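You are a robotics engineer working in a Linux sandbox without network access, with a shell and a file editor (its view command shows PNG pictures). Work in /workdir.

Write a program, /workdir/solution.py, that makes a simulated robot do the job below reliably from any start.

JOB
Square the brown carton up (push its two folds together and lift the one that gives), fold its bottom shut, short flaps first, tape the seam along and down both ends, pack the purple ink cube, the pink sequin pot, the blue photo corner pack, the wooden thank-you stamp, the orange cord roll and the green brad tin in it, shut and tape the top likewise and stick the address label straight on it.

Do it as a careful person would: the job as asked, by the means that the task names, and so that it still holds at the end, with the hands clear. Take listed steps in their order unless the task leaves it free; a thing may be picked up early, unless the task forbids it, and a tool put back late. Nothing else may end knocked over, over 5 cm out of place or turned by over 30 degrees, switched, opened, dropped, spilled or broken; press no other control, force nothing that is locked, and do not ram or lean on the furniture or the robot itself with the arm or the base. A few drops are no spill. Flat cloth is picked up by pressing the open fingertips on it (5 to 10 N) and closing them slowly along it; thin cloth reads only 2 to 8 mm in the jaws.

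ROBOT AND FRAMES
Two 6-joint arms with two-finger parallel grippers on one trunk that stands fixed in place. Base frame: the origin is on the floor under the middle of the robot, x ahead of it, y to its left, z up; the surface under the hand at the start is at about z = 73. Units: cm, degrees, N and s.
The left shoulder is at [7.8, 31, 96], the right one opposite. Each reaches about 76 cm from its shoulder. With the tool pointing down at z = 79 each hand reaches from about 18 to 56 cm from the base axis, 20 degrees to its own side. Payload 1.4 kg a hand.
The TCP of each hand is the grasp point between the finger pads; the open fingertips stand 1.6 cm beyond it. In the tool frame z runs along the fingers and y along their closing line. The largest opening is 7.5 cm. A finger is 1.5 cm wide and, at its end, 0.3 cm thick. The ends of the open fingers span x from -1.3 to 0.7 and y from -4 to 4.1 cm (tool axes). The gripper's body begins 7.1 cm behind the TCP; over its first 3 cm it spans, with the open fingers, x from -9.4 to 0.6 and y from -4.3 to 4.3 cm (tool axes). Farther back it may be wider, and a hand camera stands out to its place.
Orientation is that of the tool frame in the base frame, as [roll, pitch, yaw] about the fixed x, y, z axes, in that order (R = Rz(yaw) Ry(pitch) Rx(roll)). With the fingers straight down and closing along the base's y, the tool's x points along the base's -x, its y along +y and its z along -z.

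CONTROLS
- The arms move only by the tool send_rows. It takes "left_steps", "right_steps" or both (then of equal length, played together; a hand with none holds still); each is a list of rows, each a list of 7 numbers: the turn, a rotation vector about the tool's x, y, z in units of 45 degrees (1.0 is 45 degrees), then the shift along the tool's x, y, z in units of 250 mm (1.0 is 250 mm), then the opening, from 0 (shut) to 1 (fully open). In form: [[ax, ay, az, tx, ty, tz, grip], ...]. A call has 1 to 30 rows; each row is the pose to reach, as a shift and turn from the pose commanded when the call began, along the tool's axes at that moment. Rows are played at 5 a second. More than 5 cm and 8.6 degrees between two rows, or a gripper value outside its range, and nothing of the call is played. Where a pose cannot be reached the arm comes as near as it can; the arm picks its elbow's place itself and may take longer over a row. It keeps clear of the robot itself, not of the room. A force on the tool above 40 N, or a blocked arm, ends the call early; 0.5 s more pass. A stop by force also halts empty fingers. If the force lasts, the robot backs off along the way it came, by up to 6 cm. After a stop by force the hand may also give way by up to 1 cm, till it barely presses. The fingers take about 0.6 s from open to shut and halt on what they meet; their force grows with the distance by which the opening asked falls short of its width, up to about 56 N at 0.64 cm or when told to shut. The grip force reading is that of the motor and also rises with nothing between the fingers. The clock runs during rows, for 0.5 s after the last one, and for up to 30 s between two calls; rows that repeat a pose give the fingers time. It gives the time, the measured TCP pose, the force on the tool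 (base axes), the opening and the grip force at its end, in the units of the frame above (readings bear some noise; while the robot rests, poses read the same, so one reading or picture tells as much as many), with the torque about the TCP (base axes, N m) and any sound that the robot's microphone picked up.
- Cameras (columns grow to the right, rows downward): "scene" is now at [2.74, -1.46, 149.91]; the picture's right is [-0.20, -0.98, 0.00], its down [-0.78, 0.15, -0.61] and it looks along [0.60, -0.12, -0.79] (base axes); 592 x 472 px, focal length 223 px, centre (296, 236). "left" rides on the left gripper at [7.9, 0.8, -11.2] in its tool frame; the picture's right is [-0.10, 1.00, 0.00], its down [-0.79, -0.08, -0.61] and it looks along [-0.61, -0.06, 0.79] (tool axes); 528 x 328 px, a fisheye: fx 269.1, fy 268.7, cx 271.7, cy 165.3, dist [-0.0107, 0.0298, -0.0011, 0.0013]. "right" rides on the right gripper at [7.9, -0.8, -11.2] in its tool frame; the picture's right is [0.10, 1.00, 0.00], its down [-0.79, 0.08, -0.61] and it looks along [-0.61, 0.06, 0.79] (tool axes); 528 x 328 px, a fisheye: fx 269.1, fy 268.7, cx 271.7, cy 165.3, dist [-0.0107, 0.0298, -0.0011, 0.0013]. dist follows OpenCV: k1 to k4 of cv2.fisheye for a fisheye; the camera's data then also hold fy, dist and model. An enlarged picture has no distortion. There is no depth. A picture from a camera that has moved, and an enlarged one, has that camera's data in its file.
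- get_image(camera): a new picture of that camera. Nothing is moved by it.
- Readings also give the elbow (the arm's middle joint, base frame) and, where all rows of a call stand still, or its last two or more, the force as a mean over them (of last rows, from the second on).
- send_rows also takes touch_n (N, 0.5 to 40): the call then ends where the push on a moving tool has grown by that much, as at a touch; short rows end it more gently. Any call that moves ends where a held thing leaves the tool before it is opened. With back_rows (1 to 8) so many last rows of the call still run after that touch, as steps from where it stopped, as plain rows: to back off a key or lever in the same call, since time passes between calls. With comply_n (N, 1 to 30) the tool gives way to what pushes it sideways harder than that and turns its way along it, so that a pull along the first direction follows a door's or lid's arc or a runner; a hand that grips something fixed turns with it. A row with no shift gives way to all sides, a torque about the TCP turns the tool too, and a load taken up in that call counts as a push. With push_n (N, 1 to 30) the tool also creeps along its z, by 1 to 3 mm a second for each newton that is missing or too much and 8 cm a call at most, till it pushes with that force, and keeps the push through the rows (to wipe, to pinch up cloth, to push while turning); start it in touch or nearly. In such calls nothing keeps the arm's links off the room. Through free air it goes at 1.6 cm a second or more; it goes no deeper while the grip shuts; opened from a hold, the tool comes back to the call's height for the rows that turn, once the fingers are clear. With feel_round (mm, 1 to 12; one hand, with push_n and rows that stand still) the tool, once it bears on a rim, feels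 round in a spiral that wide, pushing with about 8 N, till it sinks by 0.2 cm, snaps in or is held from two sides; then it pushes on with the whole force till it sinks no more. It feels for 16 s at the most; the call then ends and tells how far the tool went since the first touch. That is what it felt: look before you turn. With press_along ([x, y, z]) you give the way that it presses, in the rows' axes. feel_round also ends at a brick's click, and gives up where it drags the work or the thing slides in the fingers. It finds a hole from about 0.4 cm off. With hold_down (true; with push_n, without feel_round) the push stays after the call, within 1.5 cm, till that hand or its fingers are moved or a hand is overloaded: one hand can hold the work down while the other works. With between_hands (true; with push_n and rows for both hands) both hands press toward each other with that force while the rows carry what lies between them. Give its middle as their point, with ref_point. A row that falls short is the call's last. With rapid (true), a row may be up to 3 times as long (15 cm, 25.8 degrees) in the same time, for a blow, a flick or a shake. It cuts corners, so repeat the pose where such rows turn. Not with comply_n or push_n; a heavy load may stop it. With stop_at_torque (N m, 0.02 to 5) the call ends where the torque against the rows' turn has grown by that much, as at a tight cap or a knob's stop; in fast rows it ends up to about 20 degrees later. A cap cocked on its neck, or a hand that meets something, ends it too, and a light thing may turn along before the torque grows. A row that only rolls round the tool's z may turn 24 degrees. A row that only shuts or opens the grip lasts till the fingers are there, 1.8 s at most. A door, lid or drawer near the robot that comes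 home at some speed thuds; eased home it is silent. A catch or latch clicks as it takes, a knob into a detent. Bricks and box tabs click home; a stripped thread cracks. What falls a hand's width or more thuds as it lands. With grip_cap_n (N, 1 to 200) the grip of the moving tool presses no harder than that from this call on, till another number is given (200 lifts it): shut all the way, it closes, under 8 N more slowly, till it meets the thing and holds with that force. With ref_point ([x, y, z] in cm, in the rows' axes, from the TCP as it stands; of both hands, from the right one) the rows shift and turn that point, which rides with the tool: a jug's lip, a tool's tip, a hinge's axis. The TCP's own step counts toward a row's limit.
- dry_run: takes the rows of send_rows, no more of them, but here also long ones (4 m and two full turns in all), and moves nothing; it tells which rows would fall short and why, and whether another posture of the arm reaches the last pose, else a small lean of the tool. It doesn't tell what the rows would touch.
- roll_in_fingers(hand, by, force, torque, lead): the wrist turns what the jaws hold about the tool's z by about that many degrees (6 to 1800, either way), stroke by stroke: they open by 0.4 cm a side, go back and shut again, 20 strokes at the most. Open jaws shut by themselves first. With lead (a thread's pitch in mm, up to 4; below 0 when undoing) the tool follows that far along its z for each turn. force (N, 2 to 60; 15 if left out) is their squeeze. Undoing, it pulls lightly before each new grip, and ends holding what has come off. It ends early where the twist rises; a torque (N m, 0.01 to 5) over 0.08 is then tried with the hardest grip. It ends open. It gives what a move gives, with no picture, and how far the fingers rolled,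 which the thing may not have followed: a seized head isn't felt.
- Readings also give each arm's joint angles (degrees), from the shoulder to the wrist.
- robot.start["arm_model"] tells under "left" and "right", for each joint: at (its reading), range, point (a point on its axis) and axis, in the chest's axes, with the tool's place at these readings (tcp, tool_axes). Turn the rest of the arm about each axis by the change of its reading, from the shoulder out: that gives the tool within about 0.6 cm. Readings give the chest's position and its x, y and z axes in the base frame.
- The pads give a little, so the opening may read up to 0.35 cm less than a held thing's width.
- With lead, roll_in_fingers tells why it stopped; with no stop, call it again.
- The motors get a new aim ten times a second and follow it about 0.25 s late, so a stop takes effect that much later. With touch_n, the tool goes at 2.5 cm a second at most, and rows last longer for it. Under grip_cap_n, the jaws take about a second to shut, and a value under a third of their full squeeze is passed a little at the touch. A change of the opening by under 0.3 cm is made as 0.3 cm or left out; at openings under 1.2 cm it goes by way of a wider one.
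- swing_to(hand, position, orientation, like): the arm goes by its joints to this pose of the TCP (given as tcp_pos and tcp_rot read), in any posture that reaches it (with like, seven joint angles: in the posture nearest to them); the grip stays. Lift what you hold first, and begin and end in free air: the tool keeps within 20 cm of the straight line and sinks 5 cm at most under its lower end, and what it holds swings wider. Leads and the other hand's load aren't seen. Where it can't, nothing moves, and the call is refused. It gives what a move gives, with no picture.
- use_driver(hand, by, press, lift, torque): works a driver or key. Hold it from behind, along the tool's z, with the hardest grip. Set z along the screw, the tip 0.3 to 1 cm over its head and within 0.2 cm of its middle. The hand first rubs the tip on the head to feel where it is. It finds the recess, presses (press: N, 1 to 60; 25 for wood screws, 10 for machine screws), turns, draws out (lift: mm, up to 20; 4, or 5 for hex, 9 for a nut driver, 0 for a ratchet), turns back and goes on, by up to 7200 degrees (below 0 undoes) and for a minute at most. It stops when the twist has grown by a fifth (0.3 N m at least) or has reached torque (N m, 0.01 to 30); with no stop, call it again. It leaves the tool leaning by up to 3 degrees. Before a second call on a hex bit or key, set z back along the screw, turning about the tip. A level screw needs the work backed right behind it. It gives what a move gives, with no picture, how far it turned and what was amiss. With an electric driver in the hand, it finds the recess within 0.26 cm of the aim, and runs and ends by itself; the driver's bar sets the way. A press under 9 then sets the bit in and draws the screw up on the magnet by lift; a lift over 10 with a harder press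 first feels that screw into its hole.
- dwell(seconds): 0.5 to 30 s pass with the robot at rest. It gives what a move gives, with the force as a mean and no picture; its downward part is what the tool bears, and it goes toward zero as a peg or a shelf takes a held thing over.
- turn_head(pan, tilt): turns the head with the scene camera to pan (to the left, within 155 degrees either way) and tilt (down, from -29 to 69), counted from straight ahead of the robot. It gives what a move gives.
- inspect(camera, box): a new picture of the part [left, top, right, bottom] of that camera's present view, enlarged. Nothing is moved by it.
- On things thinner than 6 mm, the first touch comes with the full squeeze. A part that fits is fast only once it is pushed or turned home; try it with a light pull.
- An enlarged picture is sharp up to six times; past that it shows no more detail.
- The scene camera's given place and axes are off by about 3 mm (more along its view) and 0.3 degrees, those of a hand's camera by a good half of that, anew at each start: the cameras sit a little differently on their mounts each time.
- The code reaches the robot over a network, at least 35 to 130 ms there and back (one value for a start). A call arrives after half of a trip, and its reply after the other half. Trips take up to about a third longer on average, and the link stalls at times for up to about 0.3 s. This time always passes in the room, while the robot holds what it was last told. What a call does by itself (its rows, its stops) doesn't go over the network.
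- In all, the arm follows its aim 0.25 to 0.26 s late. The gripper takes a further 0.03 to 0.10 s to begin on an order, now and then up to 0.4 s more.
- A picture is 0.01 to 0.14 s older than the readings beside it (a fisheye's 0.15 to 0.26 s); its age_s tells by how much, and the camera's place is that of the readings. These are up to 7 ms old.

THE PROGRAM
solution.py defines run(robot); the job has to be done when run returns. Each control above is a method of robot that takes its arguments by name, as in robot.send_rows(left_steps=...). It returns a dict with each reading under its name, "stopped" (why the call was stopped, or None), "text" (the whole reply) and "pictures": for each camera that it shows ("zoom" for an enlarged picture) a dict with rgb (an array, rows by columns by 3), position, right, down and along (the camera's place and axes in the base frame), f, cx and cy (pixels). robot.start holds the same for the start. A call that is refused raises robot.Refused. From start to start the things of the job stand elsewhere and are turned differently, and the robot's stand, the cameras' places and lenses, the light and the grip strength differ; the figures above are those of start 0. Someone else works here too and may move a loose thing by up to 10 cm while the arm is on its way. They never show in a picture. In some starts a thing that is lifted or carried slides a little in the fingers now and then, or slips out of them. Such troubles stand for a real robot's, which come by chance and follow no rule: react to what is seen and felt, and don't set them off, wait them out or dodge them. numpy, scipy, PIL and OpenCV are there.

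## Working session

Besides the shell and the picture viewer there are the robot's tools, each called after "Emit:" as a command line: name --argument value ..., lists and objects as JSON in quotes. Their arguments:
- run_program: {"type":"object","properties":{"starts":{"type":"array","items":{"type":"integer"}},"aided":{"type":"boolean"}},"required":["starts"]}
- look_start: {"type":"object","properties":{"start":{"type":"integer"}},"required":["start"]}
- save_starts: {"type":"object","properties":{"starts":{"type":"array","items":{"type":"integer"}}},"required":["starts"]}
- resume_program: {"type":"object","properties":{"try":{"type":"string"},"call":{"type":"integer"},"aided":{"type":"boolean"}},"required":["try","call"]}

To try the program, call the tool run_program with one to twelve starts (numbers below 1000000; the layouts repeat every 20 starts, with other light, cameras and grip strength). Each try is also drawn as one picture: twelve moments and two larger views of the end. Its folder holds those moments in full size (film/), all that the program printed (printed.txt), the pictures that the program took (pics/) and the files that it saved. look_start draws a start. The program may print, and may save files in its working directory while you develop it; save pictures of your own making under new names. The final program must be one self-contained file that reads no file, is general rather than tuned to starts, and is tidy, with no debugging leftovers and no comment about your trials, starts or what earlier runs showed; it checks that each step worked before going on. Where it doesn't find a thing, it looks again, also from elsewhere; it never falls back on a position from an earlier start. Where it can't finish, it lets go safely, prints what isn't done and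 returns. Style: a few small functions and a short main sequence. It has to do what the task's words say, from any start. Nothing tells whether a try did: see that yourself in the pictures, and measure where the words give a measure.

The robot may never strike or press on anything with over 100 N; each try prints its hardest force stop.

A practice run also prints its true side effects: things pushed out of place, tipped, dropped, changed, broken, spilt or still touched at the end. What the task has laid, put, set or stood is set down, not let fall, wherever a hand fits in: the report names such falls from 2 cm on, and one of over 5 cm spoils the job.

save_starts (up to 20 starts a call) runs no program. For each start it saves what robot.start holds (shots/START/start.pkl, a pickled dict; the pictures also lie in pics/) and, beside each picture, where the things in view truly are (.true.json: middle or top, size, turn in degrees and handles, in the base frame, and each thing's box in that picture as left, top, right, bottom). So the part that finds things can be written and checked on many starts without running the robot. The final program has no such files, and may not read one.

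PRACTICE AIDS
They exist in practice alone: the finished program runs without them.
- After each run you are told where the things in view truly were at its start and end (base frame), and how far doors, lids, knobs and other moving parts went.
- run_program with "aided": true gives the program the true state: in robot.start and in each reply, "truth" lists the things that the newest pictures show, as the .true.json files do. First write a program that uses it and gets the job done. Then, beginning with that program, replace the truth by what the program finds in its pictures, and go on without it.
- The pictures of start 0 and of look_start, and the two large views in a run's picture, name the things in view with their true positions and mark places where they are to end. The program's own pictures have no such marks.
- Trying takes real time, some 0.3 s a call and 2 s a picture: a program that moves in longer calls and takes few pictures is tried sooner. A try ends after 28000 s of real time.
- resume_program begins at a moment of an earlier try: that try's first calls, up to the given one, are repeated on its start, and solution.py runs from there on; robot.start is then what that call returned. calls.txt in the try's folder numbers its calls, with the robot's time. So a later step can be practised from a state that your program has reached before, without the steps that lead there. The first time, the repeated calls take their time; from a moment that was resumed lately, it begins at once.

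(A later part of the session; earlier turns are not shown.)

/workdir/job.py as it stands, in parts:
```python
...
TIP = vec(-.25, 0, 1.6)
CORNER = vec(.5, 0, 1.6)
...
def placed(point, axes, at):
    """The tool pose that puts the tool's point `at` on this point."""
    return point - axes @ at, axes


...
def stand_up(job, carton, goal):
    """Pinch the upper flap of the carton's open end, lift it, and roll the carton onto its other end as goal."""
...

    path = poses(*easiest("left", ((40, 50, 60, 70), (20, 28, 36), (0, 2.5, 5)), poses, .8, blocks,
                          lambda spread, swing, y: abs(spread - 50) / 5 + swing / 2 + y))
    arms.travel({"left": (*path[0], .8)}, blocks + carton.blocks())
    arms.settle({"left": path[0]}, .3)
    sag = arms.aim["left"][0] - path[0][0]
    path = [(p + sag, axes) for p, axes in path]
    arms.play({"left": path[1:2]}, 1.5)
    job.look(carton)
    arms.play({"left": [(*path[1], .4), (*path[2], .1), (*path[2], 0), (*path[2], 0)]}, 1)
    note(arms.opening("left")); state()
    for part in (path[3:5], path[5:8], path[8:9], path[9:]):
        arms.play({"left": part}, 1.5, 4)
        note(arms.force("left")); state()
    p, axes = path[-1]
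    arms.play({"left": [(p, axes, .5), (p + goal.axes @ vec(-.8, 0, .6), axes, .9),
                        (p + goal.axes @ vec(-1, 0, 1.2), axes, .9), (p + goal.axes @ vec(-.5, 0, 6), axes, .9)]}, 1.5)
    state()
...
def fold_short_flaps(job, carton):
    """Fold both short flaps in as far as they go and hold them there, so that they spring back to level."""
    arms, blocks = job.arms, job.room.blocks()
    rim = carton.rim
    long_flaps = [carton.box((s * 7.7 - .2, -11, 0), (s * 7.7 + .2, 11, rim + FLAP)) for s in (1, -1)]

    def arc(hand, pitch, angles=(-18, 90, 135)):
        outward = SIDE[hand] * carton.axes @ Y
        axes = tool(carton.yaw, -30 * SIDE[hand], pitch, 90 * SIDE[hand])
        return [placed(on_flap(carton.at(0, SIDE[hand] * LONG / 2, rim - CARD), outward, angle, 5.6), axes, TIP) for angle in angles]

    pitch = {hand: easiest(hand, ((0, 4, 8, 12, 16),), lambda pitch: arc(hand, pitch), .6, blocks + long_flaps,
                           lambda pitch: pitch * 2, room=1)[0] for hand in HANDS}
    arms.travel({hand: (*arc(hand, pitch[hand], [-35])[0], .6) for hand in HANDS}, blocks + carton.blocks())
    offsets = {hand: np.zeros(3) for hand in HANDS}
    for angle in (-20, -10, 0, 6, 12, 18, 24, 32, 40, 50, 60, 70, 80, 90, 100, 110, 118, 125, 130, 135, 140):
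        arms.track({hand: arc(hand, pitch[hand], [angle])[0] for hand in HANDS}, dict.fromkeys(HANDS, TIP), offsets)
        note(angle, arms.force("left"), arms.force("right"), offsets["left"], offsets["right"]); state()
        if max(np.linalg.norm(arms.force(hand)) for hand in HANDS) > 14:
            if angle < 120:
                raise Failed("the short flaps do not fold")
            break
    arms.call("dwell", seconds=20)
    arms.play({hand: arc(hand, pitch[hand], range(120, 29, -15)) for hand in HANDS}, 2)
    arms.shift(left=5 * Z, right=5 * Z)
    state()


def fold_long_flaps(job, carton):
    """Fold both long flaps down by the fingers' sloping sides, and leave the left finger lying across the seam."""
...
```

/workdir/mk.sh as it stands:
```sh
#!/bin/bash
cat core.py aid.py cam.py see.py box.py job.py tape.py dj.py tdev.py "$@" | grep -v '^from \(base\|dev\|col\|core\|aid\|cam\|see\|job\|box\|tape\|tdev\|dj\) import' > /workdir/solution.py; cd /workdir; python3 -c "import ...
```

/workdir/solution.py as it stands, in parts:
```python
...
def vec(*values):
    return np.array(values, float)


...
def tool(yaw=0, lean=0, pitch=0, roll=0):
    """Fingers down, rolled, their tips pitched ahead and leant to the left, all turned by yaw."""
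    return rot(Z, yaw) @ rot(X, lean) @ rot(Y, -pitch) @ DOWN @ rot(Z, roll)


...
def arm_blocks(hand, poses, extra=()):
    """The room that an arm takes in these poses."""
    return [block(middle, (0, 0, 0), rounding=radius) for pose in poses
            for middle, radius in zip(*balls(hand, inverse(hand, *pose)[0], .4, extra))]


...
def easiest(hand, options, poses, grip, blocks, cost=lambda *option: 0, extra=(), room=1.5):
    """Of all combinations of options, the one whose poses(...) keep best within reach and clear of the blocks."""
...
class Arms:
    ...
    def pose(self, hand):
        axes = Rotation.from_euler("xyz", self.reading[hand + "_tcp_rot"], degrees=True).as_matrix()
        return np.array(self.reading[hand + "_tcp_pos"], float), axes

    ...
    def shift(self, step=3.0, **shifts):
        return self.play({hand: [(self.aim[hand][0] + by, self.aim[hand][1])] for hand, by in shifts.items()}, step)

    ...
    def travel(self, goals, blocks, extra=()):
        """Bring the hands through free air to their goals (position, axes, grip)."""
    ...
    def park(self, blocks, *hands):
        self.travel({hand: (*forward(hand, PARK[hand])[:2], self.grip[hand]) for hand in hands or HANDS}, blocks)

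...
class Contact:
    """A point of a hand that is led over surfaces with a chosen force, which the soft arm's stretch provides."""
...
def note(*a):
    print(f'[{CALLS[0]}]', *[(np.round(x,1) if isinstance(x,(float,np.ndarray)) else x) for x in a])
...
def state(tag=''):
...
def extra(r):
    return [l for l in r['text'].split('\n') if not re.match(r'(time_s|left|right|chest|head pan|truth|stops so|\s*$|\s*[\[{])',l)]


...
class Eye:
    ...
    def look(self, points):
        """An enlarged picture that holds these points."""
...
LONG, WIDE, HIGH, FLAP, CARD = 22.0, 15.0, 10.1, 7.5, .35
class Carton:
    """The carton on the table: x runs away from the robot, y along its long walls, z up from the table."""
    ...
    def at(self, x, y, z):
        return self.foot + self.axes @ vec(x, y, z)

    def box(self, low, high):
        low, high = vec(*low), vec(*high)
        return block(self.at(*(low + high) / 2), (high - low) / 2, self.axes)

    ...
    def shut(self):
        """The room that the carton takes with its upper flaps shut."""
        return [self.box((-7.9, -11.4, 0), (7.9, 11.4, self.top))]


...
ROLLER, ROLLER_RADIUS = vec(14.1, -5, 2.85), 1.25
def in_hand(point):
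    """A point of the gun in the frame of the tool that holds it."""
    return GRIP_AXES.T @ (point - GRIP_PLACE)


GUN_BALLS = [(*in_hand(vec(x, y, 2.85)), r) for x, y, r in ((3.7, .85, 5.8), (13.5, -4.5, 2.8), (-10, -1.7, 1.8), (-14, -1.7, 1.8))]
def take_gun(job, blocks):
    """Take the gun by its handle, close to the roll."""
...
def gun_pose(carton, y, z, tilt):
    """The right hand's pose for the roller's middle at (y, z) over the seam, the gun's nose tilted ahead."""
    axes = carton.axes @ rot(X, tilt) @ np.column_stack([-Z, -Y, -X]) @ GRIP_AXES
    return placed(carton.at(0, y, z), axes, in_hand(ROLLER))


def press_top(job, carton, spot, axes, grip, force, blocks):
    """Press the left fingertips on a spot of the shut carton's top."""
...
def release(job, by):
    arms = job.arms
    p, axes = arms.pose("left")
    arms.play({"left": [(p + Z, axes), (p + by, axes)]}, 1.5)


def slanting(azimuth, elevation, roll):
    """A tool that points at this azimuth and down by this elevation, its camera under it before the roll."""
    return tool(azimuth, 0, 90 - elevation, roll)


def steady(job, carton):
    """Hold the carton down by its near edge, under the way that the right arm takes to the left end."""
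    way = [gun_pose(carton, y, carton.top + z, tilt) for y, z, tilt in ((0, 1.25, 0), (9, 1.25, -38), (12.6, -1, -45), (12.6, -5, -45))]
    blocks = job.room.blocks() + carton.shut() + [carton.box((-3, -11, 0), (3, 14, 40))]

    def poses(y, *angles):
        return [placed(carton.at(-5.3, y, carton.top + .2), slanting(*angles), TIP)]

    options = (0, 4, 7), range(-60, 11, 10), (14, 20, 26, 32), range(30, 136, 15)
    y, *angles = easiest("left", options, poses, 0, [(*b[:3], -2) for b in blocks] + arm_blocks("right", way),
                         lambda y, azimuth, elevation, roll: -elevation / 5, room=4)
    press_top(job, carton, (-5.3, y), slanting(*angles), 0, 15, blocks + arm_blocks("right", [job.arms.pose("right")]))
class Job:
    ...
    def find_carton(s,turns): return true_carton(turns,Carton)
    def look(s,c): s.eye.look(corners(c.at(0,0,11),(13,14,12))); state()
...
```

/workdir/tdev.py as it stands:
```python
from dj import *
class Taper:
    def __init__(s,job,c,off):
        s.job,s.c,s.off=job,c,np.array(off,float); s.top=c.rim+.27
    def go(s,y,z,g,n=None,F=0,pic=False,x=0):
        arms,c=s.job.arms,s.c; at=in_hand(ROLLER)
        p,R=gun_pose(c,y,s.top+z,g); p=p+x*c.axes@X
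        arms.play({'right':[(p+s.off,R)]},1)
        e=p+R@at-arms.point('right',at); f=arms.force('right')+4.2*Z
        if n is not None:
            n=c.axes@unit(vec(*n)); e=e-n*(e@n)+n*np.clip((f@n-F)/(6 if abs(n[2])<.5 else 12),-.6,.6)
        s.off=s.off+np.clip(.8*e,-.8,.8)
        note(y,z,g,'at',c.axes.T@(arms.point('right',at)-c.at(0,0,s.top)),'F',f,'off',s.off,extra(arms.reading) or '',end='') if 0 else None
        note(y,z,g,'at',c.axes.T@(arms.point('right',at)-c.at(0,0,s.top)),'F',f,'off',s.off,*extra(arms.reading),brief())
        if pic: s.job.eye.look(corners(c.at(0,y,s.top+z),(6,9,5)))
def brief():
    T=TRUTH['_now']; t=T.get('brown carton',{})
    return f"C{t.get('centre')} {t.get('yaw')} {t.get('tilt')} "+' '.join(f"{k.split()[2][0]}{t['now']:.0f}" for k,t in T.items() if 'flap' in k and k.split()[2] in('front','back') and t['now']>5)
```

View /tmp/m.png

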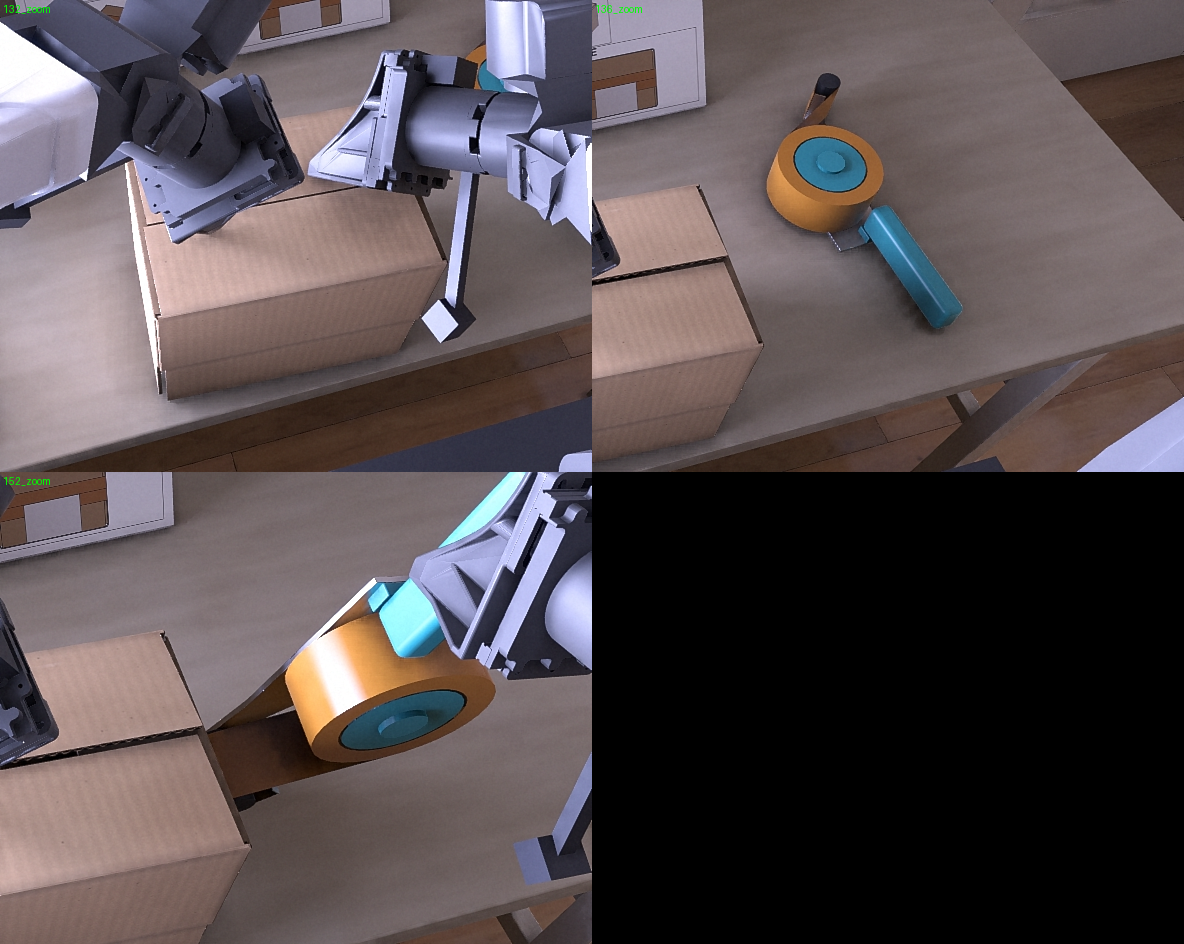

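```bash
cd /workdir && python3 - <<'E'
s=open('tape.py').read()
a=s.index('def steady')
s=s[:a]+'''FAR_TILT = -44


def steady(job, carton):
    """Hold the carton down by its near edge, under the way that the right arm takes to the left end."""
    way = [gun_pose(carton, y, carton.top + z, tilt) for y, z, tilt in
           ((-2, 1.25, 12), (4, 1.25, -15), (10, 1.25, FAR_TILT), (12.6, -1, FAR_TILT), (12.6, -5, FAR_TILT))]
    blocks = job.room.blocks() + carton.shut() + [carton.box((-3, -11, 0), (3, 14, 40))]
    arm = [(*part[:3], part[3] + 4) for part in arm_blocks("right", way)]

    def poses(y, *angles):
        return [placed(carton.at(-5.3, y, carton.top + .2), slanting(*angles), TIP)]

    options = (-3, 0, 3, 6), range(-50, 11, 10), (13, 18, 24, 30), range(-30, 136, 15)
    y, *angles = easiest("left", options, poses, 0, blocks + arm, lambda y, azimuth, elevation, roll: -elevation / 5 - y, room=2)
    axes = slanting(*angles)
    press_top(job, carton, (-5.3, y), axes, 0, 15, blocks + arm_blocks("right", [job.arms.pose("right")]))


def tape_seam(job, carton):
    """Run the gun up the right end, along the seam and down the left end, and cut the tape."""
    arms = job.arms
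    roller = Contact(arms, "right", in_hand(ROLLER), (4.2 * Z, in_hand(vec(2, .3, 2.85))))
    end = LONG / 2 + CARD + ROLLER_RADIUS

    def go(y, z, tilt, force=(0, 0), drag=(0, 0), **options):
        error = roller.go(gun_pose(carton, y, carton.top + z, tilt), carton.axes @ vec(0, *force), carton.axes @ vec(0, *drag), **options)
        note(round(y, 1), z, error @ carton.axes, "mis", roller.misread @ carton.axes, "F", (arms.force("right") + 4.2 * Z).round(), *extra(arms.reading), brief()[:25])
        return error @ carton.axes

    blocks = carton.shut() + arm_blocks("left", [arms.pose("left")])
    arms.travel({"right": (*gun_pose(carton, -16, carton.top - 5.5, 12), 0)}, blocks + job.room.blocks(), GUN_BALLS)
    for y, force in ((-15, 0), (-15, 0), (-end, 2), (-end, 4), (-end, 7)):
        go(y, -5.5, 12, (force, 0))
    for z in np.arange(-4.5, 4):
        if go(-end, z, 12, (7, 0), touching=z < -2)[1] > 1.5:
            break
    roller.misread -= .6 * carton.axes @ Y
    for z, force in ((3.2, 0), (3.2, 0), (1.25, 3), (1.25, 8)):
        go(-10.2, z, 12, (0, -force))
    for y in np.arange(-8.8, -1, 1.4):
        go(y, 1.25, 12, (0, -8), (1.2, 0))
    release(job, carton.axes @ vec(0, 6, 5))
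    steady(job, carton)
    job.look(carton)
    for y in np.arange(-.6, 15, 1.2):
        if go(y, 1.25, np.interp(y, (-2, 10), (12, FAR_TILT)), (0, -8), (1.2, 0), touching=y < 9)[2] < -.9:
            break
    for y, force in ((y + 1, 0), (y + 1, 0), (end, 2), (end, 4), (end, 6)):
        go(y, -.8, FAR_TILT, (-force, 0))
    for z in np.arange(-1.5, -5.1, -.7):
        go(end, z, FAR_TILT, (-6, 0))
    for tilt in range(FAR_TILT + 6, -5, 6):
        go(end, z, tilt, (-6, 0), touching=False)
'''
open('tape.py','w').write(s)
s=open('job.py').read()
a=s.index('    job.look(carton)\n    arms.shift(right=carton.axes @ vec(0, -3, 5))')
s=s[:a]
s=s.replace('''        note(angle, arms.force("left"), arms.force("right"), offsets["left"], offsets["right"]); state()\n''','''        if angle > 85 and angle % 10 == 0 and angle not in range(100, 135): note(angle, arms.force("left"), arms.force("right"), offsets["left"], offsets["right"]); state()\n''')
open('job.py','w').write(s)
s=open('tape.py').read()
s=s.replace('''def slanting(''','''def hold_seam(job, carton):
    """While the right finger keeps the flaps down, set the left fingertips astride the seam; then free the right hand."""
    arms, blocks = job.arms, job.room.blocks() + carton.shut()
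    release(job, carton.axes @ vec(0, 3, 5))
    others = arm_blocks("right", [arms.pose("right")])

    def poses(twist, lean):
        return [placed(carton.at(0, 5.5, carton.top), tool(carton.yaw + twist, -lean, 0, 90), CORNER)]

    _, axes = poses(*easiest("left", ((0, 10, 20, 30), range(34, 63, 4)), poses, .35, blocks, lambda twist, lean: twist / 3 + lean / 4))[0]
    press_top(job, carton, (0, 5.5), axes, .35, 15, blocks + others)
    arms.shift(right=carton.axes @ vec(0, -3, 6))
    arms.park(blocks + arm_blocks("left", [arms.pose("left")]), "right")


def slanting(''')
open('tape.py','w').write(s)
E
tail -6 runs/050_start1/solution.py; cat > t1.py <<'E'
from tdev import *
def run(robot):
    job=Job(robot,'050_start1',44); arms=job.arms
    c=job.find_carton(0); note(c.foot,c.yaw)
    stand_up(job,c,Carton(43,-25,-12,1)); job.look(c)
    c=job.find_carton(1); note(c.foot,c.yaw)
    fold_short_flaps(job,c); job.look(c)
    c=job.find_carton(1); fold_long_flaps(job,c)
    c=job.find_carton(1); hold_seam(job,c); note(brief())
    take_gun(job,c.shut()+arm_blocks('left',[arms.pose('left')]))
    c=job.find_carton(1); note(c.foot,c.yaw)
    tape_seam(job,c)
E
./mk.sh t1.py
```

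```text
def run(robot):
    job=Job(robot)
    square_up(job); job.arms.park(job.room.blocks()+[Carton(40,-19,0).box((-15,-14,0),(15,14,16))],'right'); job.look(Carton(40,-19,0))
    c=job.find_carton(0); g=Carton(max(36,job.room.edge+10),-19,0,1)
    stand_up(job,c,g); job.look(g)
    c=job.find_carton(1); fold_short_flaps(job,c); job.arms.park(job.room.blocks()+c.blocks()); job.look(c)
```

Emit:
resume_program --try "050_start1" --call 44 --aided true

```text
start 1: the program crashed; ended at 258 s after 102 calls; force stops 0; side effects: swap gun is still touched; picture: runs/070_start1/film.png
truly, at the start (base frame, cm): brown carton middle [41.7, -12.7, 73.2], turned -106.0 degrees; purple ink cube middle [35.2, 30.9, 74.6], turned -102.0 degrees; brown carton inside top [37.4, -11.5, 80.8], turned -106.0 degrees; pink sequin pot middle [34.1, 23.4, 74.8], turned -97.0 degrees; blue photo corner pack middle [33.0, 15.9, 74.7], turned -101.0 degrees; wooden thank-you stamp middle [42.7, 29.8, 74.7], turned -96.0 degrees; orange cord roll middle [41.6, 22.3, 74.9], turned -100.0 degrees; green brad tin middle [40.5, 14.8, 74.5], turned -95.0 degrees; address label middle [55.6, 11.2, 80.5], turned -80.0 degrees; brown carton left bottom flap middle [34.5, -7.0, 73.8], turned to 0.0 degrees (shut 90.0, open 0.0); brown carton front bottom flap middle [33.2, -10.2, 73.2], turned to 0.0 degrees (shut 90.0, open 0.0); brown carton left wall middle [42.7, -9.3, 73.8], turned to 2.0 degrees (shut 90.0, open 0.0); brown carton back bottom flap middle [29.0, -24.6, 74.1], turned to 0.0 degrees (shut 90.0, open 0.0); supplies tray middle [37.9, 22.8, 73.5], turned -98.0 degrees; brown carton back wall middle [37.5, -27.1, 74.1], turned to 178.0 degrees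 (shut 90.0, open 0.0); brown carton left top flap middle [50.8, -11.7, 73.8], turned to 0.0 degrees (shut 90.0, open 0.0)
truly, at the end (base frame, cm): brown carton middle [35.0, -9.7, 85.6], turned -102.0 degrees; purple ink cube middle [35.2, 30.9, 74.6], turned -102.0 degrees; brown carton inside top [42.5, -11.3, 90.1], turned -102.0 degrees; pink sequin pot middle [34.1, 23.4, 74.8], turned -97.0 degrees; blue photo corner pack middle [33.0, 15.9, 74.7], turned -101.0 degrees; wooden thank-you stamp middle [42.7, 29.8, 74.7], turned -96.0 degrees; orange cord roll middle [41.6, 22.3, 74.9], turned -100.0 degrees; green brad tin middle [40.5, 14.8, 74.5], turned -95.0 degrees; address label middle [55.6, 11.2, 80.5], turned -80.0 degrees; teal tape gun middle [38.8, -30.4, 100.6], turned 64.0 degrees; brown carton front bottom flap middle [37.9, -10.3, 93.0], turned to 53.0 degrees (shut 90.0, open 0.0); brown carton right bottom flap middle [41.0, -18.7, 90.4], turned to 88.5 degrees (shut 90.0, open 0.0); brown carton back bottom flap middle [46.9, -12.7, 93.0], turned to 53.1 degrees (shut 90.0, open 0.0); brown carton right wall middle [40.1, -22.5, 85.6], turned to 88.1 degrees (shut 90.0, open 0.0); brown carton left bottom flap middle [43.9, -4.3, 90.4], turned to 88.5 degrees (shut 90.0, open 0.0); brown carton back wall middle [49.9, -13.4, 85.6], turned to 91.9 degrees (shut 90.0, open 0.0)
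truly, parts that move: brown carton left bottom flap turns from 90 (shut) to 0 (open) degrees: 0 at the start, 0 to 145.1 on the way, 88.5 at the end; brown carton front bottom flap turns from 90 (shut) to 0 (open) degrees: 0 at the start, -1.8 to 90.3 on the way, 53 at the end; brown carton left wall turns from 90 (shut) to 0 (open) degrees: 2 at the start, 2 to 135 on the way, 88.1 at the end; brown carton back bottom flap turns from 90 (shut) to 0 (open) degrees: 0 at the start, -18.7 to 90.3 on the way, 53.1 at the end; brown carton back wall turns from 90 (shut) to 0 (open) degrees: 178 at the start, 45 to 178 on the way, 91.9 at the end; brown carton left top flap turns from 90 (shut) to 0 (open) degrees: 0 at the start, 0 to 0 on the way, -0 at the end; window handle turns from 0 (shut) to 90 (open) degrees: 0 at the start, 0 to 0 on the way, 0 at the end; brown carton back top flap turns from 90 (shut) to 0 (open) degrees: 0 at the start, 0 to 0 on the way, 0 at the end
1.3  0.1] mis [0.2 2.1 0. ] F [-2. -6. -2.] C[34.4, -18.2, 85.6] -100
[131] -12.6 0.5 [-0.1  1.3  0. ] mis [0.2 2.1 0. ] F [-2. -3. -2.] C[34.4, -18.2, 85.6] -100
[132] -12.6 1.5 [-0.1  1.3  0. ] mis [0.2 2.1 0. ] F [-3. -5. -2.] C[34.4, -18.2, 85.6] -100
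[133] -12.6 2.5 [0.5 2.5 1. ] mis [0.2 2.1 0. ] F [ 1. -4.  4.] C[34.5, -18.2, 85.6] -100
[134] -10.2 3.2 [0.8 0.2 0.2] mis [0.2 1.5 0. ] F [-1. -0. -1.] C[34.5, -18.2, 85.6] -100
[135] -10.2 3.2 [ 0.6 -0.1  0.1] mis [0.2 1.5 0. ] F [ 1. -0.  2.] C[34.5, -18.2, 85.6] -100
[136] -10.2 1.2 [-1.4 -0.9 -1.6] mis [0.2 1.5 0. ] F [-2. -1. -1.] C[34.5, -18.2, 85.6] -100
[137] -10.2 1.2 [-3.7 -1.2 -3.5] mis [0.2 1.5 0. ] F [0. 0. 0.] C[34.5, -18.2, 85.6] -100
[138] -8.8 1.2 [-3.9 -1.9 -3.9] mis [0.2 1.5 0. ] F [ 0. -3.  1.] C[34.5, -18.2, 85.6] -100
[139] -7.4 1.2 [-3.9 -3.2 -4.1] mis [0.2 1.5 0. ] F [ 0. -4.  1.] C[34.5, -18.2, 85.6] -100
[140] -6.0 1.2 [-3.9 -4.4 -4.3] mis [0.2 1.5 0. ] F [ 0. -4.  0.] C[34.5, -18.2, 85.6] -100
[141] -4.6 1.2 [-4.1 -5.6 -4.7] mis [0.2 1.5 0. ] F [-2. -4.  0.] C[34.4, -18.2, 85.6] -100
[142] -3.2 1.2 [-4.7 -5.8 -4.9] mis [0.2 1.5 0. ] F [-3. -5. -0.] C[34.5, -16.8, 85.6] -102
[143] -1.8 1.2 [-4.7 -6.9 -5.1] mis [0.2 1.5 0. ] F [-1. -5.  0.] C[34.5, -16.8, 85.6] -102
[144] easiest left (-3, -10, 13, 105) margin 23.0 gap 1.4
[144] TIGHT way left -3.2 0
[145] STOPPED ['left hand out of reach, approached as far as the arm can: row 27 (row 27: the arm would meet the other arm; short by 0.4 cm and 0.0 degrees)']
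Traceback (most recent call last):
  File "solution.py", line 1017, in run
    tape_seam(job,c)
    ~~~~~~~~~^^^^^^^
  File "solution.py", line 959, in tape_seam
    steady(job, carton)
    ~~~~~~^^^^^^^^^^^^^
  File "solution.py", line 932, in steady
    press_top(job, carton, (-5.3, y), axes, 0, 15, blocks + arm_blocks("right", [job.arms.pose("right")]))
    ~~~~~~~~~^^^^^^^^^^^^^^^^^^^^^^^^^^^^^^^^^^^^^^^^^^^^^^^^^^^^^^^^^^^^^^^^^^^^^^^^^^^^^^^^^^^^^^^^^^^^^
  File "solution.py", line 879, in press_top
    arms.travel({"left": (p + 3 * Z, axes, grip)}, blocks)
    ~~~~~~~~~~~^^^^^^^^^^^^^^^^^^^^^^^^^^^^^^^^^^^^^^^^^^^
  File "solution.py", line 264, in travel
    raise Failed("an arm met something on its way")
<run_path>.Failed: an arm met something on its way
```

```bash
cd /workdir; ls; wc -l *.py
```

```text
aid.py
base.py
box.py
cam.py
col.py
core.py
dev.py
dj.py
e1.py
e10.py
e11.py
e12.py
e13.py
e14.py
e15.py
e2.py
e3.py
e4.py
e5.py
e6.py
e7.py
e8.py
e9.py
fit.py
g.py
g2.py
g3.py
g4.py
g5.py
g6.py
g7.py
h1.py
h2.py
h3.py
job.py
kin.py
last.sh
lib0.py
mk.sh
mont.py
pics
rooms
runs
s1.py
see.py
shots
solution.py
start0
t1.py
t2.py
tape.py
tdev.py
top.py
v1.py
    47 aid.py
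   146 base.py
    32 box.py
    40 cam.py
    83 col.py
   313 core.py
    40 dev.py
    21 dj.py
    24 e1.py
    61 e10.py
    38 e11.py
    39 e12.py
    31 e13.py
    39 e14.py
    40 e15.py
    17 e2.py
    27 e3.py
    41 e4.py
    35 e5.py
    43 e6.py
    28 e7.py
    47 e8.py
    65 e9.py
    10 fit.py
    17 g.py
    17 g2.py
    27 g3.py
    18 g4.py
    19 g5.py
    13 g6.py
    20 g7.py
    26 h1.py
    14 h2.py
    16 h3.py
   295 job.py
    21 kin.py
     5 lib0.py
    12 mont.py
    14 s1.py
   105 see.py
  1017 solution.py
    12 t1.py
     7 t2.py
   143 tape.py
    18 tdev.py
    17 top.py
    17 v1.py
  3177 total
```

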